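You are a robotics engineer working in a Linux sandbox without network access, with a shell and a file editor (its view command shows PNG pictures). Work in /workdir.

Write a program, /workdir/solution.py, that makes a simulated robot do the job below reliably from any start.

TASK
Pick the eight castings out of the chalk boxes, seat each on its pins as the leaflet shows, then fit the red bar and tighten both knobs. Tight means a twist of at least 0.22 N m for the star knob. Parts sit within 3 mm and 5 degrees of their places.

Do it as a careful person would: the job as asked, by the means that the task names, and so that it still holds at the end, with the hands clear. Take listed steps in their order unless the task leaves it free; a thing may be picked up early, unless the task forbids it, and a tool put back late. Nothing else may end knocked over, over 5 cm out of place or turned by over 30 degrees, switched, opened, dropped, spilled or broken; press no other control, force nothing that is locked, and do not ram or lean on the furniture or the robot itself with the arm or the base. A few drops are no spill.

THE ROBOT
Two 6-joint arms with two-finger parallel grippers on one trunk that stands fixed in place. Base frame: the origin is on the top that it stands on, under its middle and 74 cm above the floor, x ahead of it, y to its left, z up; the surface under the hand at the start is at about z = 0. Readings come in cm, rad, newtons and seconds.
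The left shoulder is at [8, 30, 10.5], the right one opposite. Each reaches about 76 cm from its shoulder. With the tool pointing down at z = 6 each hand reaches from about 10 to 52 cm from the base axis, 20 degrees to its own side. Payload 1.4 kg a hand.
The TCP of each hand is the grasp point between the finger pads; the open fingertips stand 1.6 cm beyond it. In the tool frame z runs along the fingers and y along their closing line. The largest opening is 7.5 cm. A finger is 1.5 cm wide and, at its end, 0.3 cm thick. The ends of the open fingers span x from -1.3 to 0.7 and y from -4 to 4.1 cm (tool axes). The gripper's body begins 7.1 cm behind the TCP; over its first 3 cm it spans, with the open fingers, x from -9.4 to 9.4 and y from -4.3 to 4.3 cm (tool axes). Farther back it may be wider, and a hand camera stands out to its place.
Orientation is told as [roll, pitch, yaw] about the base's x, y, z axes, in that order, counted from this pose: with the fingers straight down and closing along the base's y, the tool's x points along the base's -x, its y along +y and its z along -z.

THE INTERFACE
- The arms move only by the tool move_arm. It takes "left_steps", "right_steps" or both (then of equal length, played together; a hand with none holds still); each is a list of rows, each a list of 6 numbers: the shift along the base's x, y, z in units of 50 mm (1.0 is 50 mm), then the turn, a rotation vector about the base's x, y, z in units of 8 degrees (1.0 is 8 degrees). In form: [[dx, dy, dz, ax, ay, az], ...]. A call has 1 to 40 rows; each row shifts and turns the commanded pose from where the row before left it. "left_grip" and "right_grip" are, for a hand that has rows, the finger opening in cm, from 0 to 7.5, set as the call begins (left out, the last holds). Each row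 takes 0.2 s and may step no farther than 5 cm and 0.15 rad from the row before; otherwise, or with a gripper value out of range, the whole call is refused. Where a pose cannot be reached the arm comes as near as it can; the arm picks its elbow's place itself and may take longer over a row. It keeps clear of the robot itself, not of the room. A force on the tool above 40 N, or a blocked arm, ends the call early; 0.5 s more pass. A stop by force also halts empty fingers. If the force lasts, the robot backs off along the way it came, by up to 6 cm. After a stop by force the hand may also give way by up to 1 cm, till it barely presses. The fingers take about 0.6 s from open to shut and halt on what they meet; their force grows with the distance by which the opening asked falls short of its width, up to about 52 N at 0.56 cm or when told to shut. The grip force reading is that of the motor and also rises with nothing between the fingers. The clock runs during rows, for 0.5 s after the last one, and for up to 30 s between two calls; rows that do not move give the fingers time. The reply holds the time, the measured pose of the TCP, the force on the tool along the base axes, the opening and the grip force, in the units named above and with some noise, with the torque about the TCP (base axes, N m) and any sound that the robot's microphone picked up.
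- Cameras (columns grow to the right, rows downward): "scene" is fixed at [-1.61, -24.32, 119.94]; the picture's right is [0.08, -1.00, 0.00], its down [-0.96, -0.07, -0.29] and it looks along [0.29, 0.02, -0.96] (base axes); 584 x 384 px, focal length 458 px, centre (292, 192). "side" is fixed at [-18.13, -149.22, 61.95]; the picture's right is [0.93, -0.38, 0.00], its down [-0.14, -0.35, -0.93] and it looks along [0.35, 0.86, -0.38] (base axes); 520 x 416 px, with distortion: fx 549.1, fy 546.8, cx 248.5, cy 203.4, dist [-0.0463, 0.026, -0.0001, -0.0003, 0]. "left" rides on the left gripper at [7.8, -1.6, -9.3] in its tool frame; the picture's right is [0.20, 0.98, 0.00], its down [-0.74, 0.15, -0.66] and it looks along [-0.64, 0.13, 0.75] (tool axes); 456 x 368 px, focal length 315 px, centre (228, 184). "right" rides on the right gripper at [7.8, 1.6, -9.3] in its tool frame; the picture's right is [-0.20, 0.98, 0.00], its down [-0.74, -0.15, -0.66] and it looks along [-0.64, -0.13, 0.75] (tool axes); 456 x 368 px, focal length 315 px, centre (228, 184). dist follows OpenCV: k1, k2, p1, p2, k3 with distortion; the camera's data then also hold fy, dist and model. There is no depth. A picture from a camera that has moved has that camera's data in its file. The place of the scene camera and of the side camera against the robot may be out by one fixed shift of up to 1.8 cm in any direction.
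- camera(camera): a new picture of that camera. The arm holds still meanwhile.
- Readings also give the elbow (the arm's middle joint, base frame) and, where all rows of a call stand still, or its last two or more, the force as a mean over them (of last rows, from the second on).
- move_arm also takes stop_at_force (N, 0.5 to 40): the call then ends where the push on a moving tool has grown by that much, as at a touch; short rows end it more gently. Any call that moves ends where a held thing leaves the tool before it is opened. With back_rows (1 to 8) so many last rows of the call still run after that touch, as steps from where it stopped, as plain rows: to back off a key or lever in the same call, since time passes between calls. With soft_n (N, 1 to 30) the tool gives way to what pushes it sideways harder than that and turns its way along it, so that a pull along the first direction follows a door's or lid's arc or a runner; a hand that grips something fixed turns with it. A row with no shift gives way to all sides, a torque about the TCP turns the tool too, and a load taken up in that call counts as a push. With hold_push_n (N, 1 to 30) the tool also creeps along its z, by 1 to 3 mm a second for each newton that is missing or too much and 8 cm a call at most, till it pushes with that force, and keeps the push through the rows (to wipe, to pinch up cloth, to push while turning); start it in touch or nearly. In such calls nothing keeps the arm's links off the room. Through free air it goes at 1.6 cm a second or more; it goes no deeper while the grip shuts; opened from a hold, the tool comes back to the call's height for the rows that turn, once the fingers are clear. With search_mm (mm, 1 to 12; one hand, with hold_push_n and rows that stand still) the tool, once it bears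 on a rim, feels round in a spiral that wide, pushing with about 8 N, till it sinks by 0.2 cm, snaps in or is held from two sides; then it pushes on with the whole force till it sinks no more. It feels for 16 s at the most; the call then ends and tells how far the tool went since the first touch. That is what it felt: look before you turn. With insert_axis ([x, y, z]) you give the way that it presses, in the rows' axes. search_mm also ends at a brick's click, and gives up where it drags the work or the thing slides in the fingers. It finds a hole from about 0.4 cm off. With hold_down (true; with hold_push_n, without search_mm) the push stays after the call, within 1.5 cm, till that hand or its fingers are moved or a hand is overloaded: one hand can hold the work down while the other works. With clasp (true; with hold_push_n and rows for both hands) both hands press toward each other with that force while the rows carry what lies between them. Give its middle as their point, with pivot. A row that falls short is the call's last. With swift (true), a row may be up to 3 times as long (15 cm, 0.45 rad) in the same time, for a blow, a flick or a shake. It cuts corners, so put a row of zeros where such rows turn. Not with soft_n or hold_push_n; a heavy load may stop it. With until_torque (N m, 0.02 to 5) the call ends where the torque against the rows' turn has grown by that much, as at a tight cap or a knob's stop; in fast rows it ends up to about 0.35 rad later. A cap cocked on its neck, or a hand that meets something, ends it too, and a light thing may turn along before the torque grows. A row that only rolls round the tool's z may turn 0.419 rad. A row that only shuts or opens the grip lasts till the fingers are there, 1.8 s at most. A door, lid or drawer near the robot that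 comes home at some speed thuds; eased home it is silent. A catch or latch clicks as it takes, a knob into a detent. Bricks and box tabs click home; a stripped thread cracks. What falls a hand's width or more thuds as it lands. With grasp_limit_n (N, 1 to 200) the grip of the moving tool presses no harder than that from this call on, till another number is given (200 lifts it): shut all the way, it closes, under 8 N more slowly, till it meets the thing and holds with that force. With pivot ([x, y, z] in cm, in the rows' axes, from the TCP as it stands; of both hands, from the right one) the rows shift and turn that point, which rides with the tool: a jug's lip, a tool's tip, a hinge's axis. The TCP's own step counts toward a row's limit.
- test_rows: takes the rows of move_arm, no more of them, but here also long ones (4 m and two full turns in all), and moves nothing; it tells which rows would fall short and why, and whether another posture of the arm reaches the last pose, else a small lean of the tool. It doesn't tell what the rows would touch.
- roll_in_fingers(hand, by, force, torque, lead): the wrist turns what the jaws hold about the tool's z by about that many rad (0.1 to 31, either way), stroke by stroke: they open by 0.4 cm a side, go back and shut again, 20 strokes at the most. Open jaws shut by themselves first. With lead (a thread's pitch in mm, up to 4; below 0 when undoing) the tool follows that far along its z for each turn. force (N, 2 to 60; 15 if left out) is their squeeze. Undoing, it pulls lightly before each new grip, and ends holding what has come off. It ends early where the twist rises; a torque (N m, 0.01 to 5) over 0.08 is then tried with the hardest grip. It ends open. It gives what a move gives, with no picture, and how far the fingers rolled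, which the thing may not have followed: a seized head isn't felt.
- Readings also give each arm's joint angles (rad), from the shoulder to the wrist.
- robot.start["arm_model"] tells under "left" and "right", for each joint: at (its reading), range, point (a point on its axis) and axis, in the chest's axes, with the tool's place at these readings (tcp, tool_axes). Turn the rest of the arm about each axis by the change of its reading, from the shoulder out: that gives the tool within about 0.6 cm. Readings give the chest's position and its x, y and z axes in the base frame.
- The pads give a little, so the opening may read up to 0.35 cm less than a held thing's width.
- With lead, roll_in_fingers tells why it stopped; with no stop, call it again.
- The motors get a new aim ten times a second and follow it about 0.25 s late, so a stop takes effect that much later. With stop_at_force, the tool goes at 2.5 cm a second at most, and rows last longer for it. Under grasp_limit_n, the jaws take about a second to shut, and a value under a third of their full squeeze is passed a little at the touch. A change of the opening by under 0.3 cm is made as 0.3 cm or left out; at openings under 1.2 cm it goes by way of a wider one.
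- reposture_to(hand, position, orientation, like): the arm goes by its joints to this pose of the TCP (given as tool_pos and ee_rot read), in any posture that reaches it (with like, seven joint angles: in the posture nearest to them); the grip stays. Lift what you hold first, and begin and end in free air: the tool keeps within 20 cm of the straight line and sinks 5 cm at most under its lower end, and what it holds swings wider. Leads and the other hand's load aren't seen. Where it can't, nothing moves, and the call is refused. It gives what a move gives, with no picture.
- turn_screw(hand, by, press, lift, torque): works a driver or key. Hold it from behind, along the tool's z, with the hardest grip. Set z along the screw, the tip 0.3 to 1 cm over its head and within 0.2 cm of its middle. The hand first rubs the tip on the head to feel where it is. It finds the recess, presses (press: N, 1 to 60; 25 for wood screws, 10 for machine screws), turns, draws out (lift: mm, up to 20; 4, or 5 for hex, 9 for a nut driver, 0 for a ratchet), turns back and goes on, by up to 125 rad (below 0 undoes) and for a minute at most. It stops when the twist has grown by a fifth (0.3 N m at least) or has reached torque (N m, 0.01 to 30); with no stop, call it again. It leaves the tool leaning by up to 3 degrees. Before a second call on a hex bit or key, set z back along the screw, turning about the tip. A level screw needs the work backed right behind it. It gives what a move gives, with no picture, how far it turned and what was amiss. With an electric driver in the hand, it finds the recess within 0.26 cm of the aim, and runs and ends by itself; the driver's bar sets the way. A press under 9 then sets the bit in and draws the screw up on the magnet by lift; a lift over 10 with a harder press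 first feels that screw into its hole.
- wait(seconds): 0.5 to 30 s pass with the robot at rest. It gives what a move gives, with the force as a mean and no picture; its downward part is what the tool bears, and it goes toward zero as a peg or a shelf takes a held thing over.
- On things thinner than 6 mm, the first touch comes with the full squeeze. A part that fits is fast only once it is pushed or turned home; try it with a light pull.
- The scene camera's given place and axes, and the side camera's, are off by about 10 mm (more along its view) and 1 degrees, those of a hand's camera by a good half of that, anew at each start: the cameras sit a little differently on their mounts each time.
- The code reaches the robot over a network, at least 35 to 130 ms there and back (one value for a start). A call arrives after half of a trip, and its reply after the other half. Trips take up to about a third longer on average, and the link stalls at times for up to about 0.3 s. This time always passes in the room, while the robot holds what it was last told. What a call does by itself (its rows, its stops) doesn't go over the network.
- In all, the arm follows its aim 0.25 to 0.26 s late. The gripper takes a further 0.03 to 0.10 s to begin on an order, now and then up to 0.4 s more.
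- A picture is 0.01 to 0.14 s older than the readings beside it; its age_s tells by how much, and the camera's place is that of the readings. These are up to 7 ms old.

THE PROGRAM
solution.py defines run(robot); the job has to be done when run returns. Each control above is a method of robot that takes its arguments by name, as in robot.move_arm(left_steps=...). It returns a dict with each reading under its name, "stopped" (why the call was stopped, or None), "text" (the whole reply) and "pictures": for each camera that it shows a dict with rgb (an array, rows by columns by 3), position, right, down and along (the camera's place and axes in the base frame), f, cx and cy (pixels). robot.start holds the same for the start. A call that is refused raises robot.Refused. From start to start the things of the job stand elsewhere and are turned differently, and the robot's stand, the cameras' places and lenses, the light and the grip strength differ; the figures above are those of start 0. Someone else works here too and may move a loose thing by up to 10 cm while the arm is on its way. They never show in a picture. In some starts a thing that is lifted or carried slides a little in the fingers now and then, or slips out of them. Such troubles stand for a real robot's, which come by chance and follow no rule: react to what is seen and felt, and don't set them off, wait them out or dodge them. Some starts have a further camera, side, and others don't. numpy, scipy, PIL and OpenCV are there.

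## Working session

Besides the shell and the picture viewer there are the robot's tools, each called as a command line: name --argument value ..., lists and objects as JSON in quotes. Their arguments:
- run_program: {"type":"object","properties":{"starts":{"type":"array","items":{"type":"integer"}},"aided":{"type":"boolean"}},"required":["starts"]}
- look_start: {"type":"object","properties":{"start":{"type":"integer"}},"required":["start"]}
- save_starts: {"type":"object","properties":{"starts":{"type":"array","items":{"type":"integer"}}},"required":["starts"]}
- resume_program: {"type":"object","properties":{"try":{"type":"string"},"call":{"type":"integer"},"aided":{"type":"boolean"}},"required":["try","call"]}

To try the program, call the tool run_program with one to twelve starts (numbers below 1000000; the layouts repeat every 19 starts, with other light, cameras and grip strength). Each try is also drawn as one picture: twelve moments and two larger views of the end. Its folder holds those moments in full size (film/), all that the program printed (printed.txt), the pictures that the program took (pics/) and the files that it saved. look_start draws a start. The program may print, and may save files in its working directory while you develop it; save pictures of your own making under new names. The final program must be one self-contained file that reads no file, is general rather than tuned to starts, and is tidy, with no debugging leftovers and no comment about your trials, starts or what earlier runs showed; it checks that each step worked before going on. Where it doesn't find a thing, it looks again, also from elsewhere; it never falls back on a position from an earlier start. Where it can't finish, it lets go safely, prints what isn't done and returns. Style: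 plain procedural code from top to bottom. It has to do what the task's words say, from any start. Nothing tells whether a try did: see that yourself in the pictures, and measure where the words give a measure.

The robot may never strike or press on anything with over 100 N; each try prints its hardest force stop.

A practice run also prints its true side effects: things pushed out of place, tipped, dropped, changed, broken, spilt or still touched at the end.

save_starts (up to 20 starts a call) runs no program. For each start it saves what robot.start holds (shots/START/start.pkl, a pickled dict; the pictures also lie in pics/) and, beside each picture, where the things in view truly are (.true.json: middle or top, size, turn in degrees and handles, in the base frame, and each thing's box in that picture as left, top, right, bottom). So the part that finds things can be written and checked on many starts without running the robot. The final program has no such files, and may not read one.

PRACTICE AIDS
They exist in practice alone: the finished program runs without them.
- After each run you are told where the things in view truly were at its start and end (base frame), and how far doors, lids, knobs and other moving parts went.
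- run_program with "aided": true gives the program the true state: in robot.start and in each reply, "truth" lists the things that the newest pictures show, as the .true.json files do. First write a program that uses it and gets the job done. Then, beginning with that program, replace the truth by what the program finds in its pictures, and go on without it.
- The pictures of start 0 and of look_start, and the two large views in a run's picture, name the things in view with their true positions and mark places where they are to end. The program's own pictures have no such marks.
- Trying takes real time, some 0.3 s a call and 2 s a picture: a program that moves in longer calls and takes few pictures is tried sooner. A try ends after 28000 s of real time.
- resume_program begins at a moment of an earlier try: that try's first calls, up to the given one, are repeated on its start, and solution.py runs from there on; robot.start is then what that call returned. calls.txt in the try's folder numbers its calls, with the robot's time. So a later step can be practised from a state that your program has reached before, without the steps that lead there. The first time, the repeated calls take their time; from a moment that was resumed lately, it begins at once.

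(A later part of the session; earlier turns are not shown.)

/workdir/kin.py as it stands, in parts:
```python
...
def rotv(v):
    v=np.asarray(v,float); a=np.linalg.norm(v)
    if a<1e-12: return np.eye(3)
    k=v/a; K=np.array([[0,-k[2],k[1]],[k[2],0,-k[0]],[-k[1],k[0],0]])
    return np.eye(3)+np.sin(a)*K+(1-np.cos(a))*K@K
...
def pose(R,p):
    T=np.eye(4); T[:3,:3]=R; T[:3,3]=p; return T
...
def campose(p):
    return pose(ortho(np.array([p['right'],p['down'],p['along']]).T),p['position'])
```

```bash
cd /workdir; ls runs/003_start10 runs/003_start10/pics | head -30; head -70 runs/003_start10/printed.txt | cut -c1-200; head -5 runs/003_start10/calls.txt | cut -c1-300
```

```text
runs/003_start10:
calls.txt
film
film.png
log.pkl
pics
printed.txt
solution.py

runs/003_start10/pics:
000_left.json
000_left.png
000_right.json
000_right.png
000_scene.json
000_scene.png
000_side.json
000_side.png
003_scene.json
003_scene.png
006_right.json
006_right.png
009_right.json
009_right.png
011_right.json
011_right.png
013_right.json
013_right.png
016_right.json
016_right.png
/workdir/runs/003_start10 ['.link', 'solution.py', 'printed.txt', 'pics']
go [ 18.69 -62.89  11.56] err [-0.03 -0.01  0.  ] [0. 0. 0.] fk [-0.029  0.001  0.03 ] None [-0.5, -0.4, -0.2] [] 1.2 1.56
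time_s: 1.2
left_tool_pos: [40.05, 29.23, 11.47]
left_ee_rot: [-0.022, -0.005, 0.005]
left_wrist_force: [0.2, -0.5, -0.9]
left_mean force: [-0.23, 0.19, 0.23]
left_torque: [-0.01, 0.02, -0.01]
left_finger_gap: 7.49
left_grasp_force: 0.1
left_joint angles: [0.01, 0.435, 0.0, 1.333, 1.368, 1.548, 0.016]
left_elbow: [19.1, 29.89, 34.41]
right_tool_pos: [18.66, -62.9, 11.56]
right_ee_rot: [0.009, 0.009, -0.022]
right_wrist_force: [-0.5, -0.4, -0.2]
right_mean force: [-0.27, 0.03, -0.05]
right_torque: [-0.03, 0.0, -0.02]
right_finger_gap: 7.49
right_grasp_force: 0.2
right_joint angles: [-1.093, 0.396, 0.0, 1.386, 1.37, 1.574, -1.068]
right_elbow: [11.59, -40.81, 34.91]
right joints allow a turn about the tool's z of: [3.316, -0.873]
chest position: [0.0, -0.01, 10.49]
chest axes: [[1.0, 0.0, 0.0], [0.0, 1.0, 0.0], [0.0, 0.0, 1.0]]
go [ 18.69 -62.89  11.56] err [-0.03 -0.01  0.  ] [0. 0. 0.] fk [-0.029  0.001  0.03 ] None [0.7, 0.7, -0.3] [] 2.3 1.46
taken ['stopped', 'text', 'taken', 'pictures']
go [ 30. -45.  14.] err [ 0.42 -0.21 -0.79] [0.285 0.174 0.687] fk [0.007 0.038 0.004] None [2.2, -1.3, 0.1] [] 4.9 3.24
go [ 30. -24.  14.] err [-0.22  0.39 -0.35] [0.799 0.407 0.799] fk [-0.034 -0.034  0.024] None [-1.1, -0.6, -0.8] [] 7.3 3.0
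go [ 36. -24.  14.] err [-0.13  0.56 -0.12] [ 1.028 -0.807 -0.508] fk [-0.012  0.016  0.033] None [-3.9, -0.4, -2.6] [] 8.7 1.41
go [ 42. -24.  13.] err [-1.33  0.36  0.24] [ 0.522  1.666 -0.406] fk [0.044 0.015 0.032] None [-5.5, 0.1, -2.1] [] 10.3 1.64
go [ 30. -14.  14.] err [ 0.92  0.67 -0.4 ] [ 0.518 -0.283  0.861] fk [ 0.009  0.03  -0.003] None [4.3, 1.7, 1.1] [] 12.5 2.29
go [ 30. -34.  14.] err [ 0.29  0.05 -0.09] [-0.227  0.288 -0.687] fk [-0.    -0.009 -0.049] None [3.0, 0.0, 0.6] [] 14.9 2.98
go [ 38. -34.  12.] err [-0.82 -0.23  0.27] [-0.175  0.802  0.402] fk [0.009 0.003 0.029] None [-3.4, -0.8, -1.9] [] 16.6 1.74
go [ 38. -14.  12.] err [-0.08  0.09  0.26] [ 0.812 -1.197  0.925] fk [-0.007  0.015  0.012] None [-5.3, -2.3, -2.4] [] 19.0 2.99
go [ 26. -24.   9.] err [-0.43  0.23 -0.07] [-0.282  1.605 -0.282] fk [ 0.045  0.035 -0.015] None [2.7, 1.7, 0.8] [] 21.2 2.44
go [ 33. -24.   9.] err [-1.09  0.26 -0.14] [-0.113  0.802 -0.286] fk [ 0.003 -0.054 -0.03 ] None [-3.0, -0.1, -1.3] [] 22.8 1.97
go [ 40. -24.   9.] err [0.02 0.35 0.14] [ 0.168 -1.376 -0.342] fk [ 0.056 -0.037 -0.01 ] None [-4.1, 0.5, -0.5] [] 24.4 1.93
go [ 40. -16.   9.] err [0.08 0.05 0.22] [ 0.64  -1.198  0.923] fk [-0.047  0.013 -0.051] None [-4.6, -1.6, -1.5] [] 26.0 1.82
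go [ 33. -16.   9.] err [-0.04 -0.15 -0.33] [-0.469  1.773  0.695] fk [ 0.012 -0.009 -0.008] None [3.8, 2.3, 0.8] [] 27.6 1.94
go [ 26. -16.   9.] err [-0.01 -0.04 -0.11] [-0.583  1.715  0.696] fk [0.048 0.001 0.001] None [3.3, 1.8, 0.9] [] 29.2 1.87
go [ 26. -32.   9.] err [0.31 0.31 0.09] [-0.226  0.803 -0.514] fk [-0.029 -0.002 -0.013] None [2.3, 0.3, 0.9] [] 31.4 2.44
go [ 33. -32.   9.] err [-0.49  0.02  0.08] [-0.171  0.516 -0.228] fk [ 0.005 -0.004 -0.005] None [-4.0, -0.1, -0.6] [] 33.0 1.85
go [ 40. -32.   9.] err [ 0.03 -0.27  0.19] [-0.286 -1.432 -0.004] fk [ 0.022 -0.014 -0.043] None [-4.7, -0.2, -1.3] [] 34.6 1.89
go [ 38. -32.  10.] err [ 0.56 -0.08 -0.66] [-0.2    0.205 -1.398] fk [-0.026 -0.008 -0.022] None [4.2, 0.4, 0.5] [] 37.0 2.95
go [ 30. -32.  10.] err [ 0.05 -0.18  0.  ] [-0.161  0.976 -1.308] fk [ 0.018 -0.004  0.012] None [4.0, -0.7, 1.1] [] 39.5 2.7
go [ 30. -24.  10.] err [-1.   -0.47 -0.28] [-0.408  1.43   0.58 ] fk [ 0.013 -0.017  0.007] None [-2.3, -1.4, -1.3] [] 41.1 2.0
go [ 30. -16.  10.] err [-0.59 -0.59 -0.07] [-0.234  0.973  0.583] fk [-0.025 -0.003  0.004] None [-2.4, -3.2, -1.5] [] 42.7 1.93
go [ 38. -16.  10.] err [0.   0.1  0.17] [ 1.025 -1.095 -0.686] fk [-0.019  0.014 -0.008] None [-4.3, -2.3, -1.5] [] 44.3 1.64
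go [ 38. -24.  10.] err [-0.07  0.1  -0.44] [-0.39   1.378 -0.91 ] fk [-0.007 -0.01   0.015] None [3.4, 1.4, 1.5] [] 45.9 1.94
go [ 38. -10.  10.] err [-0.17  0.16  0.29] [ 1.325 -1.022  0.802] fk [ 0.033 -0.036 -0.004] None [-4.4, -3.3, -2.2] [] 47.9 2.34
go [ 30. -10.  10.] err [-0.31  0.03 -0.46] [-0.81   1.6    0.573] fk [ 0.02   0.04  -0.015] None [2.9, 3.1, 0.4] [] 49.5 1.83
go [ 30. -16.  12.] err [ 0.75  0.65 -0.37] [ 0.778 -0.68   1.295] fk [ 0.016 -0.029 -0.001] None [3.8, 2.4, 1.4] [] 51.9 2.74
go [ 30. -16.  12.] err [ 0.41  0.44 -0.29] [0.24  0.246 1.398] fk [ 0.015 -0.013  0.004] None [3.9, 2.0, 1.1] [] 55.7 4.9
go [ 30. -16.  12.] err [ 0.52  0.27 -0.11] [0.229 0.002 1.077] fk [-0.005 -0.005  0.003] None [3.2, 0.3, 0.7] [] 58.1 2.63
go [ 30. -24.  10.] err [-0.07  0.14  0.01] [-0.223  1.834 -0.359] fk [-0.031  0.003  0.005] None [3.5, 1.2, 1.4] [] 59.8 2.05
go [ 30. -32.  10.] err [-0.72  0.21  0.08] [ 0.01   1.604 -0.699] fk [-0.042  0.009 -0.046] None [-1.4, 0.9, -0.4] [] 61.4 1.83
go [ 38. -32.  10.] err [-0.76 -0.27  0.  ] [-0.117  0.687  0.389] fk [ 0.006 -0.017  0.014] None [-4.3, -0.1, -1.2] [] 63.0 1.93
go [ 38. -40.  10.] err [-0.37  0.    0.  ] [-0.575 -0.225 -0.813] fk [ 0.013 -0.021  0.015] None [-4.3, 1.5, -2.0] [] 64.6 1.78
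go [ 38. -24.  10.] err [-0.01  0.01 -0.54] [-0.126  1.603  0.789] fk [-0.023 -0.011 -0.04 ] None [4.6, -0.1, 1.1] [] 66.8 2.56
go [ 38. -24.  12.] err [ 0.02 -0.14  0.07] [ 0.269 -1.493 -1.371] fk [0.002 0.014 0.006] None [-4.7, -2.2, -2.4] [] 70.6 4.47
go [ 44. -24.  16.] err [ 0.01  0.19 -0.45] [-0.044  1.833 -0.761] fk [ 0.034 -0.013 -0.02 ] None [4.4, 0.5, 2.1] [] 73.0 2.83
go [ 44. -34.  16.] err [ 0.09  0.17 -0.58] [ 0.926  1.77  -0.35 ] fk [-0.001  0.031 -0.042] None [3.1, 0.3, 1.7] [] 74.8 2.12
go [ 44. -28.  20.] err [-0.05 -0.41 -0.44] [-0.965  1.573 -0.032] fk [0.03  0.034 0.072] None [3.2, 0.2, 2.2] [] 76.6 2.04
0.8866996765136719
1 1.2 s move_arm
2 2.3 s move_arm
3 2.4 s camera
4 4.9 s move_arm
5 7.3 s move_arm
```

View /workdir/runs/003_start10/film.png

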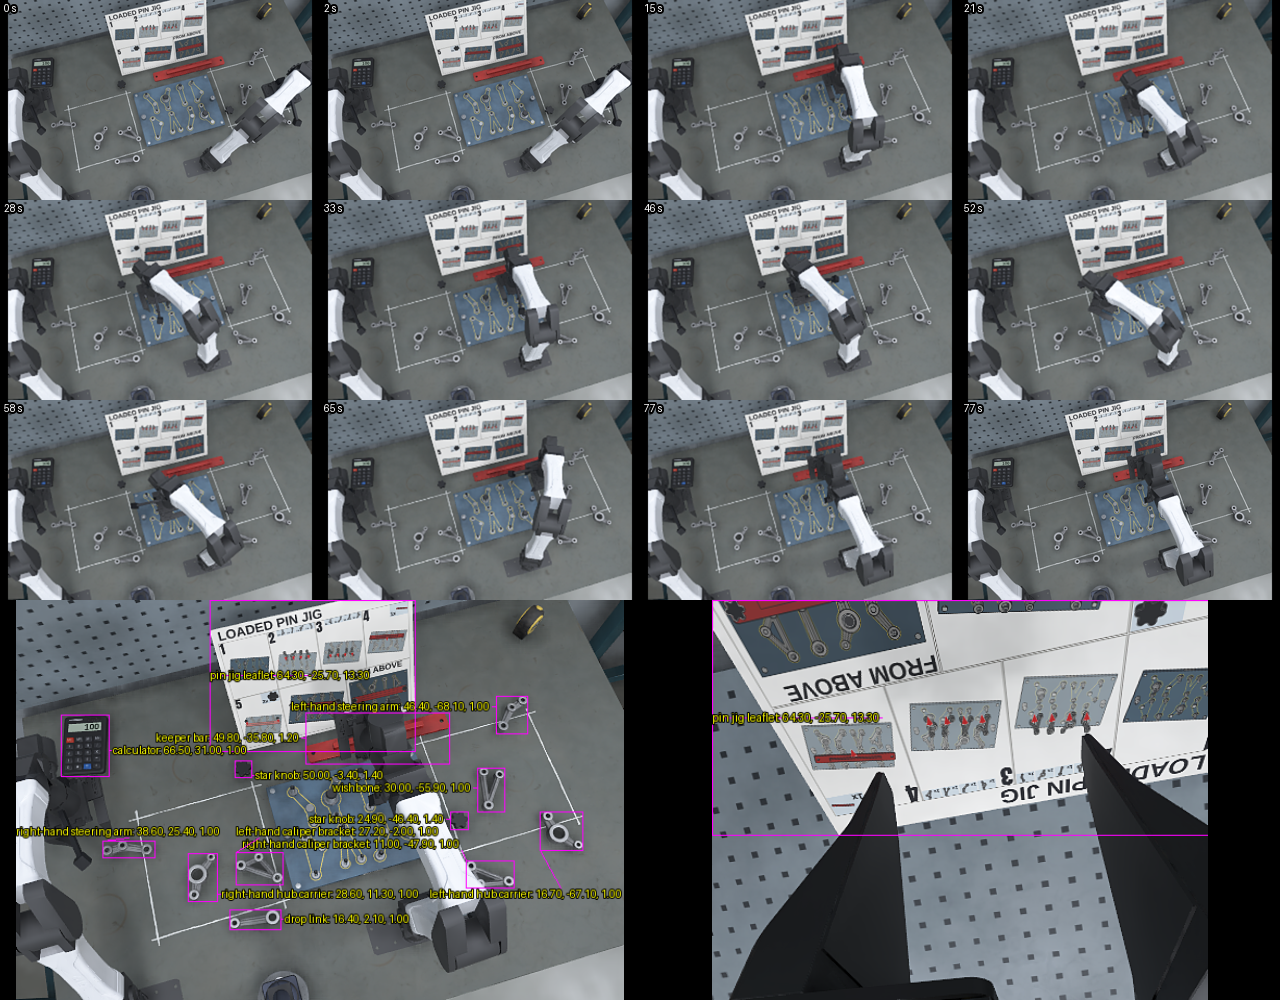

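```bash
cd /workdir; python3 -c "
import pickle,cv2,numpy as np
s,log=pickle.load(open('runs/003_start10/log.pkl','rb'))
ims=[]
for i,r in enumerate(log[1:]):
    im=cv2.rotate(r['pictures']['right']['rgb'][:,:,::-1],cv2.ROTATE_180).copy(); cv2.putText(im,str(i+1),(5,25),0,0.8,(0,255,255),2); ims.append(im)
def grid(l,n): return np.vstack([np.hstack(l[i:i+n]) for i in range(0,len(l),n)])
cv2.imwrite('v/a.png',grid([ims[i-1] for i in [1,2,3,4,8,9,10,19,21,28,34,35]],4))
cv2.imwrite('v/b.png',cv2.resize(grid([ims[i-1] for i in [9,12]],2),None,fx=2,fy=2,interpolation=cv2.INTER_CUBIC))
print({k:v for k,v in log[3].items() if k not in('pictures',)})
"
```

```text
{'stopped': None, 'text': 'taken', 'taken': '', 'cmd': array([[-9.85218354e-01, -2.46360762e-03,  1.71285507e-01,
         4.20000000e+01],
       [ 2.46360762e-03,  9.99589399e-01,  2.85475846e-02,
        -2.40000000e+01],
       [-1.71285507e-01,  2.85475846e-02, -9.84807753e-01,
         1.30000000e+01],
       [ 0.00000000e+00,  0.00000000e+00,  0.00000000e+00,
         1.00000000e+00]])}
```

View /workdir/v/a.png

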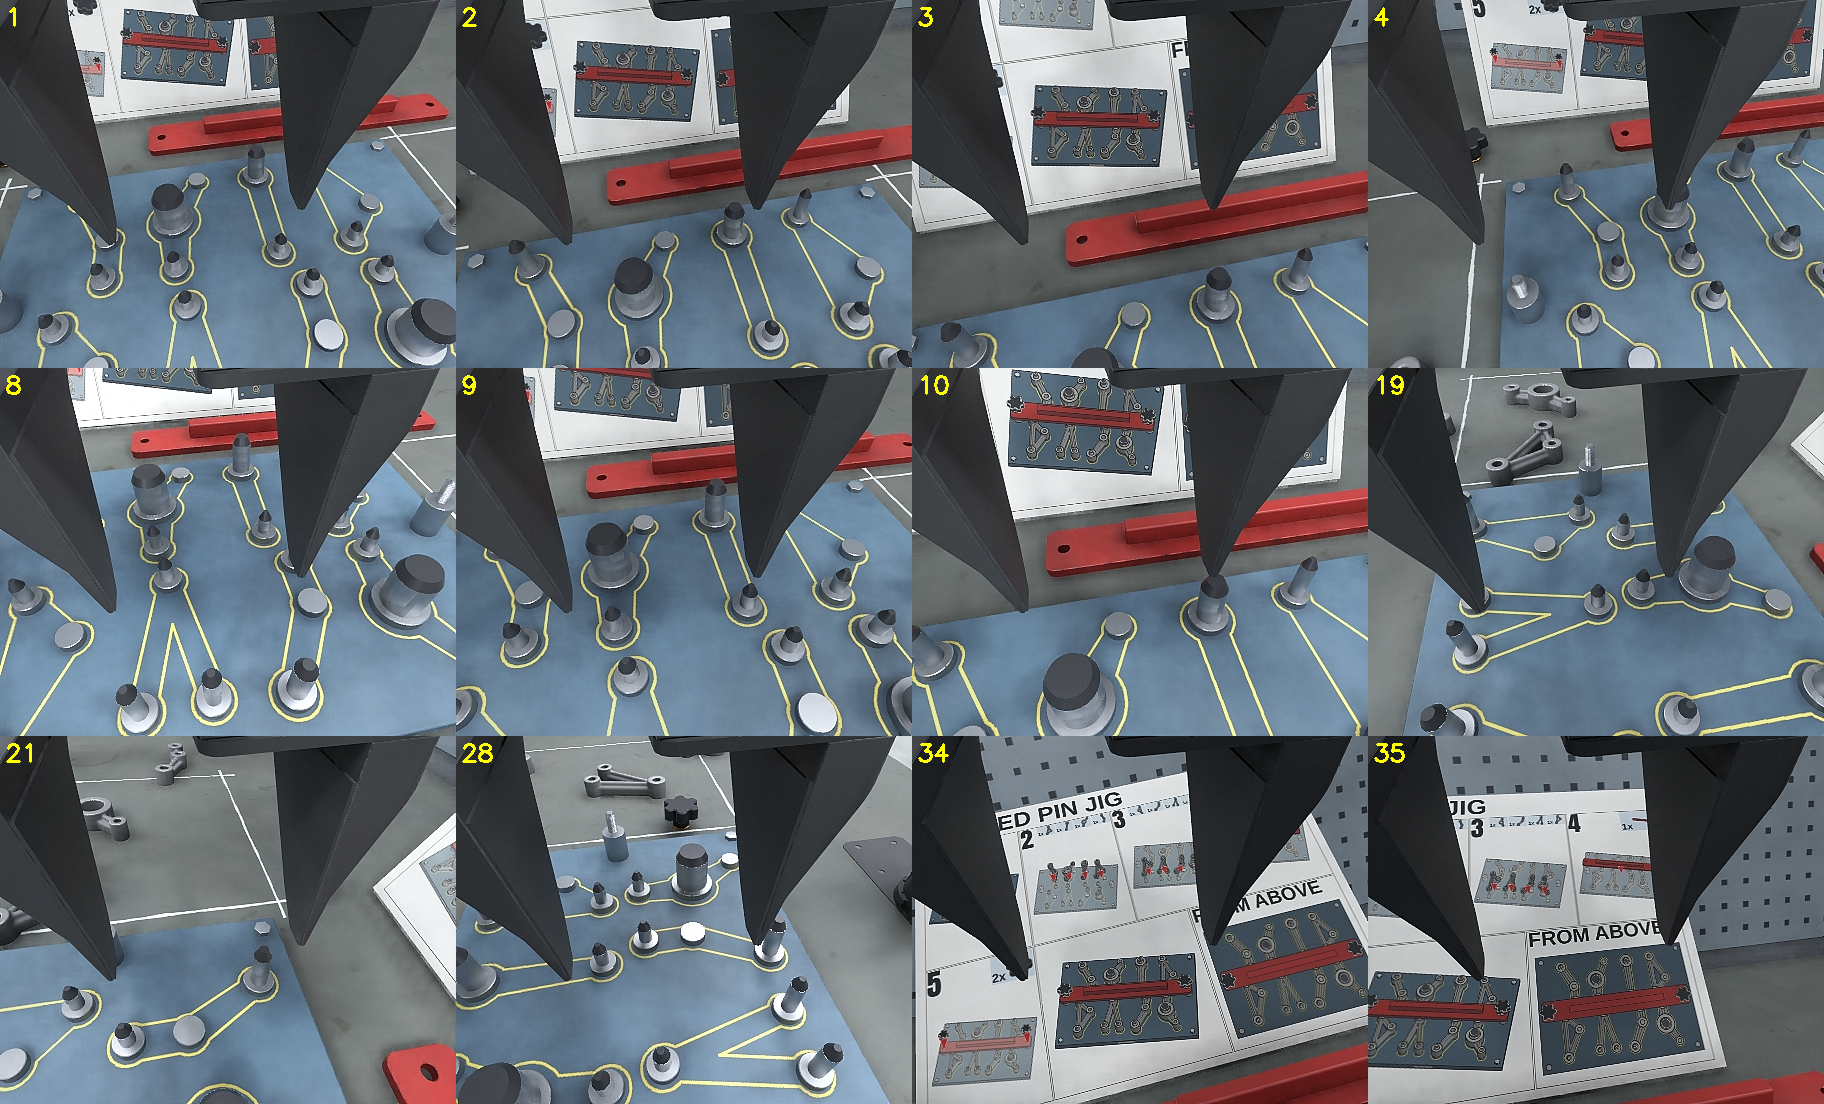

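View /workdir/v/b.png

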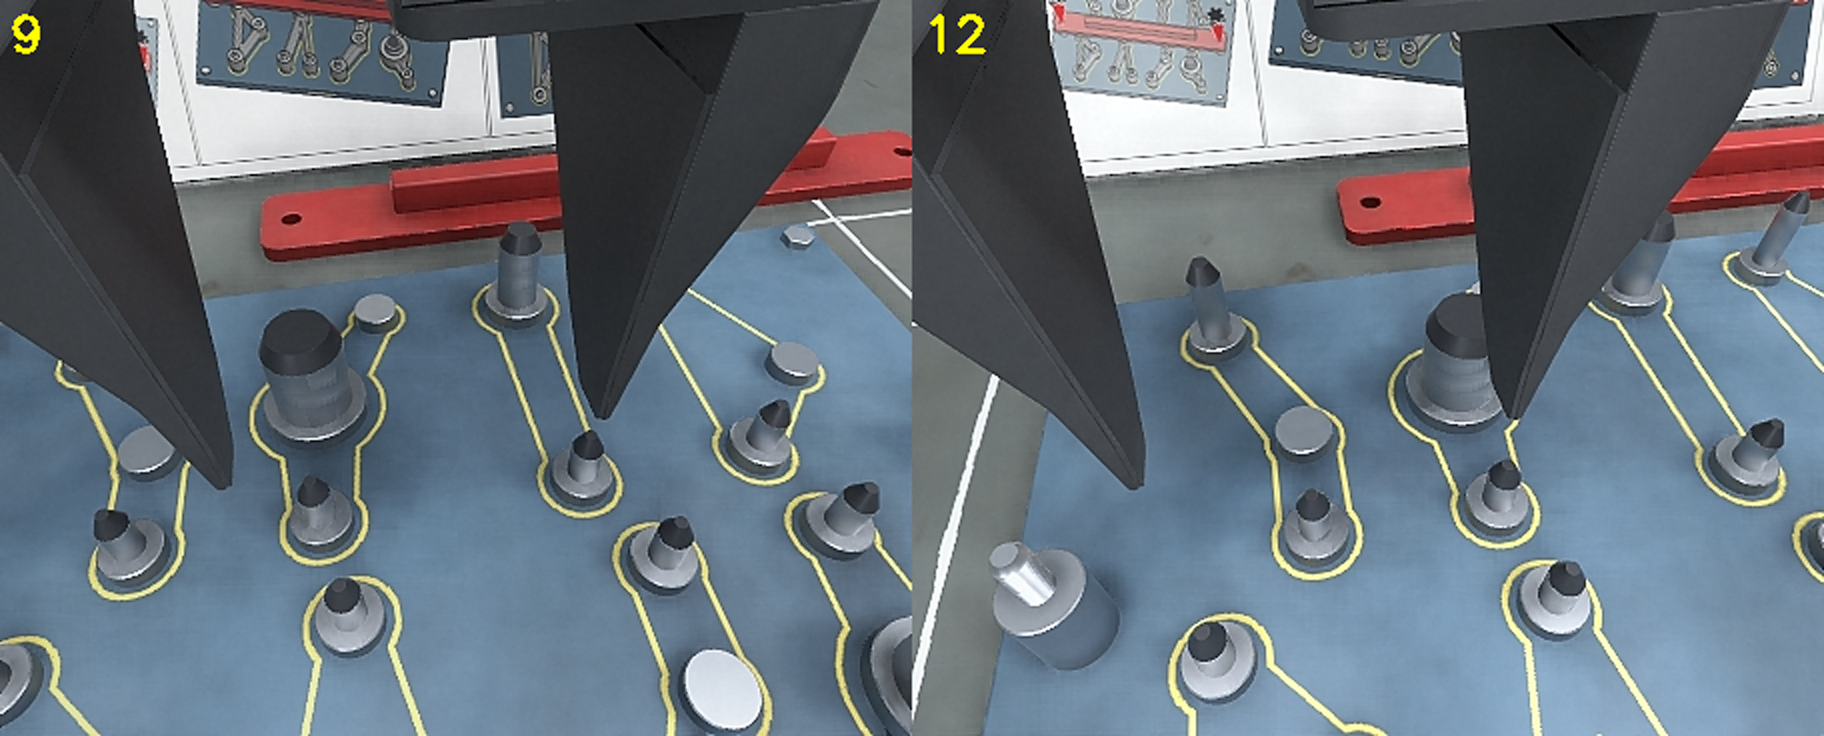

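```bash
cd /workdir; cat > vis.py <<'E'
import numpy as np,cv2,pickle
from kin import *
np.set_printoptions(precision=3,suppress=True,linewidth=170)
def proj(T,p,P):
    c=(P-T[:3,3])@T[:3,:3]
    return np.stack([p['cx']+p['f']*c[...,0]/c[...,2],p['cy']+p['f']*c[...,1]/c[...,2]],-1)
def topview(p,T,x0,x1,y0,y1,z,res,img=None):
    xs=np.arange(x1,x0,-res); ys=np.arange(y1,y0,-res)
    X,Y=np.meshgrid(xs,ys,indexing='ij')
    uv=proj(T,p,np.stack([X,Y,0*X+z],-1)).astype(np.float32)-0.5
    return cv2.remap(p['rgb'] if img is None else img,uv[...,0],uv[...,1],cv2.INTER_CUBIC)
def grid(l,n):
    l=list(l)
    while len(l)%n: l.append(l[0]*0)
    return np.vstack([np.hstack(l[i:i+n]) for i in range(0,len(l),n)])
def save(n,im): cv2.imwrite('v/'+n+'.png',im[...,::-1] if im.ndim==3 else im)
E
python3 -c "
from vis import *
s,log=pickle.load(open('runs/003_start10/log.pkl','rb'))
p=s['pictures']['scene']
im=topview(p,campose(p),16,48,-46,-2,1.0,0.04).copy()
for x in range(16,49,2):
    cv2.line(im,(0,int((48-x)/.04)),(12,int((48-x)/.04)),(255,255,0)); cv2.putText(im,str(x),(14,int((48-x)/.04)+4),0,.4,(255,255,0))
for y in range(-46,-1,2):
    cv2.line(im,(int((-2-y)/.04),0),(int((-2-y)/.04),12),(255,255,0)); cv2.putText(im,str(y),(int((-2-y)/.04)-10,24),0,.4,(255,255,0))
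save('a',im)
"

```

```text
(no output)
```

View /workdir/v/a.png

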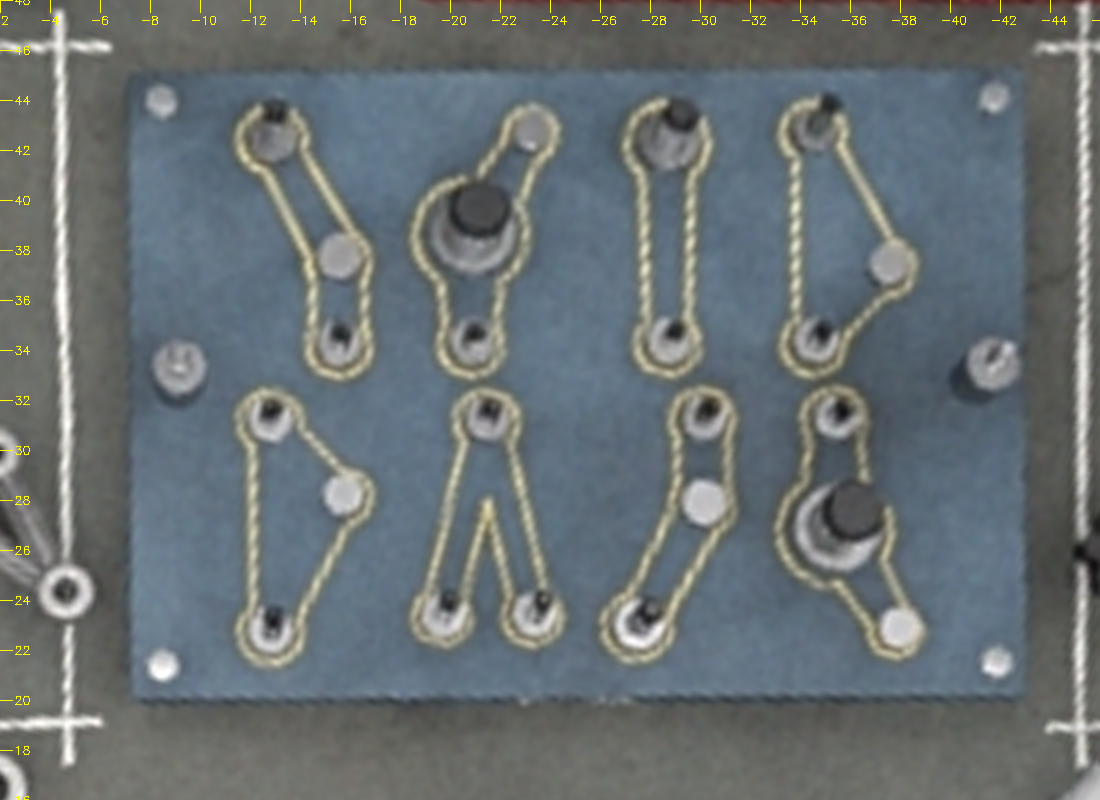

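```bash
cd /workdir; cat > ba.py <<'E'
from vis import *
from scipy.optimize import least_squares
from scipy import sparse
s,log=pickle.load(open('runs/003_start10/log.pkl','rb'))
def c(px,py,r): return [48-py*.04-32.7,-2-px*.04+25.1,r]
N={'A':[c(338,346,1.25),c(338,256,1.25),c(271,139,1.4)],'B':[c(471,343,1.25),c(471,235,2.2),c(531,132,1.1)],'C':[c(667,343,1.3),c(667,143,1.7)],
'D':[c(813,343,1.3),c(813,132,1.3),c(887,264,1.15)],'E':[c(269,422,1.3),c(269,632,1.3),c(343,498,1.15)],'F':[c(486,422,1.3),c(441,614,1.2),c(531,614,1.2)],
'G':[c(703,420,1.25),c(703,508,1.25),c(637,625,1.4)],'H':[c(835,420,1.25),c(835,529,2.2),c(896,630,1.1)]}
L={'A':[(0,1),(1,2)],'B':[(0,1),(1,2)],'C':[(0,1)],'D':[(0,1),(1,2),(0,2)],'E':[(0,1),(1,2),(0,2)],'F':[(0,1),(0,2)],'G':[(0,1),(1,2)],'H':[(0,1),(1,2)]}
circ=[];links=[]
for k in N:
    b=len(circ); circ+=N[k]; links+=[(b+i,b+j) for i,j in L[k]]
circ=np.array(circ); W=np.full(len(links),0.9)
def sdf(P,circ,W):
    d=(np.linalg.norm(P[:,None]-circ[:,:2],axis=2)-circ[:,2]).min(1)
    for (i,j),w in zip(links,W):
        a,b=circ[i,:2],circ[j,:2]; t=np.clip((P-a)@(b-a)/((b-a)@(b-a)),0,1)
        d=np.minimum(d,np.linalg.norm(P-a-t[:,None]*(b-a),axis=1)-w)
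    return d
def ridge(rgb):
    f=rgb.astype(np.float32); y=(f[...,0]+f[...,1])/2-f[...,2]
    g=cv2.GaussianBlur(y,(0,0),1.4)
    gy,gx=np.gradient(g); gxy,gxx=np.gradient(gx); gyy,_=np.gradient(gy)
    lam=(gxx+gyy)/2-np.sqrt(((gxx-gyy)/2)**2+gxy**2)
    th=0.5*np.arctan2(2*gxy,gxx-gyy)+np.pi/2; nx,ny=np.cos(th),np.sin(th)
    t=-(gx*nx+gy*ny)/np.minimum(lam,-1e-6)
    m=(lam<-3)&(abs(t)<.6)&(g>0)&(f[...,1]>0.8*f[...,0])&(f[...,1]>120)
    v,u=np.nonzero(m)
    return np.stack([u+.5+(t*nx)[m],v+.5+(t*ny)[m]],1)
def back(T,p,uv,z=0):
    d=np.c_[(uv[:,0]-p['cx'])/p['f'],(uv[:,1]-p['cy'])/p['f'],np.ones(len(uv))]@T[:3,:3].T
    k=(z-T[2,3])/d[:,2]
    return (T[:3,3]+k[:,None]*d)[:,:2],k
def upd(T,x):
    return pose(rotv(x[:3]/15)@T[:3,:3],T[:3,3]+x[3:])
if __name__=='__main__':
  Jig=pose(np.eye(3),[32.7,-25.1,1.0])
  views=[]
  for i,r in enumerate(log[1:33]):
    p=r['pictures']['right']; T0=np.linalg.inv(Jig)@campose(p); uv=ridge(p['rgb'])
    P,k=back(T0,p,uv); uv=uv[(abs(P[:,0])<15)&(abs(P[:,1])<18)&(k>0)]
    if len(uv)<250: continue
    uv=uv[::2]
    best=None
    for dx in (-1.5,0,1.5):
      for dy in (-1.5,0,1.5):
        x=np.array([0,0,0,dx,dy,0.])
        for sc in (.5,.15):
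            o=least_squares(lambda x:np.r_[sdf(back(upd(T0,x),p,uv[::4])[0],circ,W),.1*x],x,loss='cauchy',f_scale=sc,max_nfev=20); x=o.x
        if best is None or o.cost<best.cost: best=o
    T=upd(T0,best.x); e=sdf(back(T,p,uv)[0],circ,W)
    print(i+1,len(uv),best.x,np.median(abs(e)))
    if np.median(abs(e))<.1: views.append([i+1,p,T,uv[abs(e)<.3]])
  pickle.dump(views,open('views.pkl','wb'))
E
time python3 ba.py
```

```text
1 795 [ 0.327 -0.278  0.35   0.841 -1.376 -0.147] 0.08071516842851456
2 609 [-0.189 -0.685  0.413  0.275 -0.486 -0.555] 0.05926963877468894
3 290 [-0.102 -1.809  0.434 -1.222 -0.781 -1.304] 0.08085446413383418
4 624 [ 0.385 -0.231  0.388  0.898 -1.169 -0.034] 0.0665676461042668
5 568 [-0.208 -0.547  0.325  0.268 -0.868 -0.203] 0.06138067197581437
6 400 [-0.705 -0.698  0.212  0.119 -0.223 -0.058] 0.08453890368549799
7 387 [ 0.393 -0.838  0.504  0.045 -1.31  -0.412] 0.05139064955569306
8 991 [ 0.177 -0.441  0.423  0.377 -1.173 -0.333] 0.0822285165478106
9 856 [ 0.062 -0.575  0.461  0.322 -1.068 -0.444] 0.0731306759548227
10 510 [-0.066 -1.295  0.601 -0.281 -0.936 -0.92 ] 0.051287397285661174
11 378 [ 0.268 -0.711  0.5    0.353 -1.195 -0.405] 0.05110416306979737
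12 670 [ 0.385 -0.286  0.354  0.645 -1.33  -0.145] 0.059964542424871814
13 934 [ 0.358 -0.377  0.387  0.457 -1.239 -0.19 ] 0.09423440311884401
14 792 [ 0.028 -0.631  0.411  0.278 -1.263 -0.498] 0.0665365349578858
15 600 [-0.015 -0.63   0.358  0.279 -1.244 -0.43 ] 0.06351580139594298
16 386 [-0.388 -1.058  0.337 -0.008 -0.803 -0.472] 0.07174944300014419
17 489 [-0.128 -0.127  0.438  1.862 -0.809  0.136] 0.07985290175779736
18 904 [-0.032 -0.352  0.334  1.601 -0.123  0.046] 0.06809474816741351
19 816 [ 0.371 -0.076  0.447  2.093 -0.207 -0.401] 0.0900056377522217
20 534 [ 0.621 -0.179  0.301  1.841 -0.3   -0.519] 0.08210050108673894
21 360 [ 1.043 -0.268  0.354  1.817 -0.715 -0.727] 0.06236404503808435
22 571 [ 0.077 -0.217  0.503  1.941  0.124 -0.08 ] 0.0673690928040317
24 281 [ 1.517  0.098  0.364  2.121 -1.242 -0.561] 0.04216651468528421
25 444 [ 0.485  0.082  0.501  1.977 -0.854 -0.034] 0.037667267567186635
26 894 [ 0.099 -0.512  0.483 -0.423 -0.596 -0.219] 0.10028201344543702
27 936 [ 0.008 -0.497  0.316 -0.591  0.263  0.179] 0.0894976331604107
28 858 [-0.165 -0.285  0.311 -0.384  0.284 -0.062] 0.08721657847218978
29 607 [-0.258 -0.766  0.561 -1.184  0.121 -0.087] 0.055508837592178395
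30 596 [-0.466 -0.842  0.552 -1.229  0.26  -0.101] 0.06356643148354418
31 195 [-0.115 -0.822  0.241 -0.975 -0.358  0.165] 0.036393681670660705
32 826 [ 0.106 -0.408  0.366 -0.474 -0.168  0.121] 0.07900432988297734
real	0m32.869s
user	0m32.416s
sys	0m0.273s
```

```bash
cd /workdir; cat > ba2.py <<'E'
from ba import *
views=pickle.load(open('views.pkl','rb'))
nv=len(views); nc=circ.size; nw=len(W)
def unpack(x): return x[:nc].reshape(-1,3),x[nc:nc+nw],x[nc+nw:nc+nw+4],x[nc+nw+4:].reshape(-1,6)
def pts(T,p,uv,intr):
    q=dict(p); q['f']=p['f']*(1+intr[0]); 
    u=uv-[p['cx']+intr[1],p['cy']+intr[2]]; u=u*(1+intr[3]*((u/315)**2).sum(1))[:,None]
    return back(T,q,u+[p['cx'],p['cy']])
def res(x):
    C,w,intr,X=unpack(x); out=[]
    for (i,p,T,uv),xx in zip(views,X):
        P,k=pts(upd(T,xx),p,uv,intr); out.append(sdf(P,C,w)*315/k)
    out.append((C-circ)[:,:2].ravel()*.3)
    return np.concatenate(out)
x=np.r_[circ.ravel(),W,0,0,0,0,np.zeros(6*nv)]
n=[len(v[3]) for v in views]; S=sparse.lil_matrix((sum(n)+46,len(x))); S[:,:nc+nw+4]=1; a=0
for j,m in enumerate(n): S[a:a+m,nc+nw+4+6*j:nc+nw+10+6*j]=1; a+=m
S=S.tocsr()
from scipy.optimize._numdiff import approx_derivative,group_columns
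G=group_columns(S)
for it in range(14):
    r=res(x); sc=2 if it<3 else .4; w=1/(1+(r/sc)**2); w[-46:]=1
    Jm=approx_derivative(res,x,method='2-point',abs_step=1e-5,sparsity=(S,G))
    Hh=(Jm.T@sparse.diags(w)@Jm).toarray()
    x=x-np.linalg.solve(Hh+1e-3*np.eye(len(x)),Jm.T@(w*r)); print(np.median(abs(r)),end=' ')
C,w,intr,X=unpack(x)
print(C,w,intr,sep='\n')
for v,xx in zip(views,X): v[2]=upd(v[2],xx)
pickle.dump((views,C,w,intr),open('ba2.pkl','wb'))
E
time python3 ba2.py
```

```text
1.0429131070465154 10.845747057535712 510.8065152807096 301.5006721577556 253.13364366163822 68.8466140414707 7.421386653806828 0.9970416191530707 3.3543294811523534 0.4058775933339169 1.0327198752224176 0.04875284027265497 0.03492008315555211 0.026022884405611263 [[  1.46    9.58    1.157]
 [  5.06    9.58    1.106]
 [  9.86   12.156  42.233]
 [  1.58    4.26    1.1  ]
 [  5.9     4.26    1.963]
 [ 10.02    1.86    0.942]
 [  1.58   -3.58    1.118]
 [  9.58   -3.58    1.454]
 [  1.58   -9.42    1.109]
 [ 10.02   -9.42    1.121]
 [  4.74  -12.38    1.006]
 [ -1.58   12.34    1.152]
 [ -9.981  12.336  44.757]
 [ -4.62    9.38    1.044]
 [ -1.58    3.66    1.126]
 [ -9.26    5.46    1.011]
 [ -9.26    1.86    1.027]
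 [ -1.5    -5.02    1.092]
 [ -5.02   -5.02    1.13 ]
 [ -9.695  -2.382  44.324]
 [ -1.5   -10.3     1.112]
 [ -5.86  -10.3     1.962]
 [ -9.901 -12.743  35.731]]
[0.84  0.819 0.865 0.826 0.781 0.703 0.691 0.685 0.73  0.765 0.76  0.747 0.687 0.851 0.874 0.874 0.782]
[333.688  12.671 783.326  -0.044]
real	1m2.699s
user	1m1.709s
sys	0m0.387s
```

```bash
cd /workdir; python3 - <<'E'
s=open('ba2.py').read()
s=s.replace("    for (i,p,T,uv),xx in zip(views,X):\n        P,k=pts(upd(T,xx),p,uv,intr); out.append(sdf(P,C,w)*315/k)","    for (i,p,T,uv),xx,k in zip(views,X,K0):\n        P,_=pts(upd(T,xx),p,uv,intr); out.append(sdf(P,C,w)*315/k)")
s=s.replace("def res(x):","K0=[back(T,p,uv)[1] for i,p,T,uv in views]\ndef res(x):")
s=s.replace("(C-circ)[:,:2].ravel()*.3","(C-circ)[:,:2].ravel()*1")
s=s.replace("x=x-np.linalg.solve(Hh+1e-3*np.eye(len(x)),Jm.T@(w*r));","D=np.full(len(x),30. if it<8 else 1.); D[nc+nw:nc+nw+4]=[1e12]*4 if it<6 else [1,.01,.01,1]; d=-np.linalg.solve(Hh+np.diag(D),Jm.T@(w*r)); x=x+d; sc0=np.sqrt((x[:nc].reshape(-1,3)[:,:2]**2).sum()/(circ[:,:2]**2).sum());")
s=s.replace("out.append((C-circ)[:,:2].ravel()*1)","out.append(np.r_[(C-circ)[:,:2].ravel()[:-1]*1,1e3*(((C*circ)[:,:2]).sum()/(circ[:,:2]**2).sum()-1)*100])")
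open('ba2.py','w').write(s)
E
time python3 ba2.py
```

```text
1.0429131070465154 0.23239875138943175 0.15317321017822233 0.1461187322476993 0.13617098705601258 0.13400022955042215 0.13296765356634763 0.13291201664765498 0.13272392296685903 0.13199961416327258 0.13172936498465065 0.13151630696108377 0.13132260620898728 0.13115588085606458 [[  1.442   9.597   1.212]
 [  4.852   9.608   1.212]
 [  9.696  12.243   1.304]
 [  1.454   4.299   1.21 ]
 [  5.874   4.312   2.22 ]
 [  9.921   1.906   0.989]
 [  1.472  -3.568   1.206]
 [  9.518  -3.541   1.605]
 [  1.492  -9.42    1.207]
 [  9.935  -9.394   1.204]
 [  4.517 -12.331   1.093]
 [ -1.631  12.361   1.211]
 [-10.08   12.336   1.214]
 [ -4.64    9.426   1.1  ]
 [ -1.602   3.683   1.209]
 [ -9.46    5.475   1.107]
 [ -9.444   1.84    1.105]
 [ -1.583  -4.943   1.211]
 [ -4.983  -4.958   1.212]
 [ -9.847  -2.347   1.306]
 [ -1.566 -10.234   1.209]
 [ -5.984 -10.243   2.216]
 [ -9.996 -12.692   1.012]]
[1.035 0.923 1.095 0.864 0.908 0.712 0.719 0.712 0.711 0.725 0.714 0.722 0.717 1.02  0.924 1.08  0.891]
[ 0.002 -0.066  0.611  0.001]
real	1m3.897s
user	1m2.874s
sys	0m0.465s
```

```bash
cd /workdir; cat > ba3.py <<'E'
from ba import *
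views,C,w,intr=pickle.load(open('ba2.pkl','rb'))
allp=[]
for i,p,T,uv in views:
    q=dict(p); q['f']=p['f']*(1+intr[0]); q['cx']+=intr[1]; q['cy']+=intr[2]
    P,k=back(T,q,uv); allp.append(P[k<22])
P=np.vstack(allp)
sc=1/1.0062; R=rotv([0,0,-0.0030])[:2,:2]
off=np.array([-.063,.02])
P=(P-off)@R.T*sc; Cc=(C[:,:2]-off)@R.T*sc
print(np.c_[Cc,C[:,2]*sc])
im=np.zeros((1250,1750),np.uint8)
for x,y in P:
    a,b=int(625-x*50),int(875-y*50)
    if 0<=a<1250 and 0<=b<1750: im[a,b]=255
save('a',im[:,150:1650])
for i,j in links:
    a,b=Cc[i],Cc[j]; Ln=np.linalg.norm(b-a); u=(b-a)/Ln; n=np.array([-u[1],u[0]])
    t=(P-a)@u; d=(P-a)@n
    out=[]
    for sg in (1,-1):
        m=(t>C[i,2]+.1)&(t<Ln-C[j,2]-.1)&(d*sg>.5)&(d*sg<1.3)
        if m.sum()>30:
            o=least_squares(lambda x:x[0]+(x[1]-x[0])*t[m]/Ln-d[m]*sg,[.8,.8],loss='cauchy',f_scale=.02); out.append(o.x)
    print(i,j,round(Ln,3),C[[i,j],2]*sc,out)
E
python3 ba3.py
```

```text
[[  1.524   9.514   1.204]
 [  4.913   9.514   1.205]
 [  9.735  12.118   1.295]
 [  1.52    4.248   1.202]
 [  5.913   4.248   2.206]
 [  9.928   1.845   0.983]
 [  1.515  -3.57    1.198]
 [  9.512  -3.567   1.595]
 [  1.517  -9.387   1.2  ]
 [  9.908  -9.385   1.197]
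 [  4.515 -12.288   1.086]
 [ -1.521  12.27    1.204]
 [ -9.918  12.27    1.206]
 [ -4.521   9.362   1.093]
 [ -1.519   3.645   1.201]
 [ -9.323   5.45    1.1  ]
 [ -9.318   1.837   1.098]
 [ -1.525  -4.928   1.204]
 [ -4.905  -4.933   1.205]
 [ -9.73   -2.323   1.298]
 [ -1.524 -10.186   1.202]
 [ -5.915 -10.182   2.202]
 [ -9.91  -12.604   1.006]]
0 1 3.389 [1.204 1.205] [array([1.025, 1.028]), array([1.03, 1.03])]
1 2 5.48 [1.205 1.295] [array([0.997, 0.821]), array([1.027, 0.813])]
3 4 4.393 [1.202 2.206] [array([0.934, 1.394]), array([0.927, 1.4  ])]
4 5 4.679 [2.206 0.983] [array([1.185, 0.706]), array([1.22 , 0.718])]
6 7 7.997 [1.198 1.595] [array([0.81 , 1.003]), array([0.808, 1.006])]
8 9 8.391 [1.2   1.197] [array([0.708, 0.708])]
9 10 6.124 [1.197 1.086] [array([0.717, 0.71 ])]
8 10 4.172 [1.2   1.086] [array([0.716, 0.695])]
11 12 8.397 [1.204 1.206] [array([0.705, 0.707])]
12 13 6.131 [1.206 1.093] [array([0.728, 0.713])]
11 13 4.178 [1.204 1.093] [array([0.722, 0.698])]
14 15 8.01 [1.201 1.1  ] [array([0.767, 0.688]), array([0.728, 0.704])]
14 16 8.006 [1.201 1.098] [array([0.726, 0.703]), array([0.727, 0.696])]
17 18 3.38 [1.204 1.205] [array([1.021, 1.017]), array([1.011, 1.006])]
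18 19 5.486 [1.205 1.298] [array([1.024, 0.812]), array([0.997, 0.824])]
20 21 4.391 [1.202 2.202] [array([0.921, 1.406]), array([0.925, 1.407])]
21 22 4.672 [2.202 1.006] []
```

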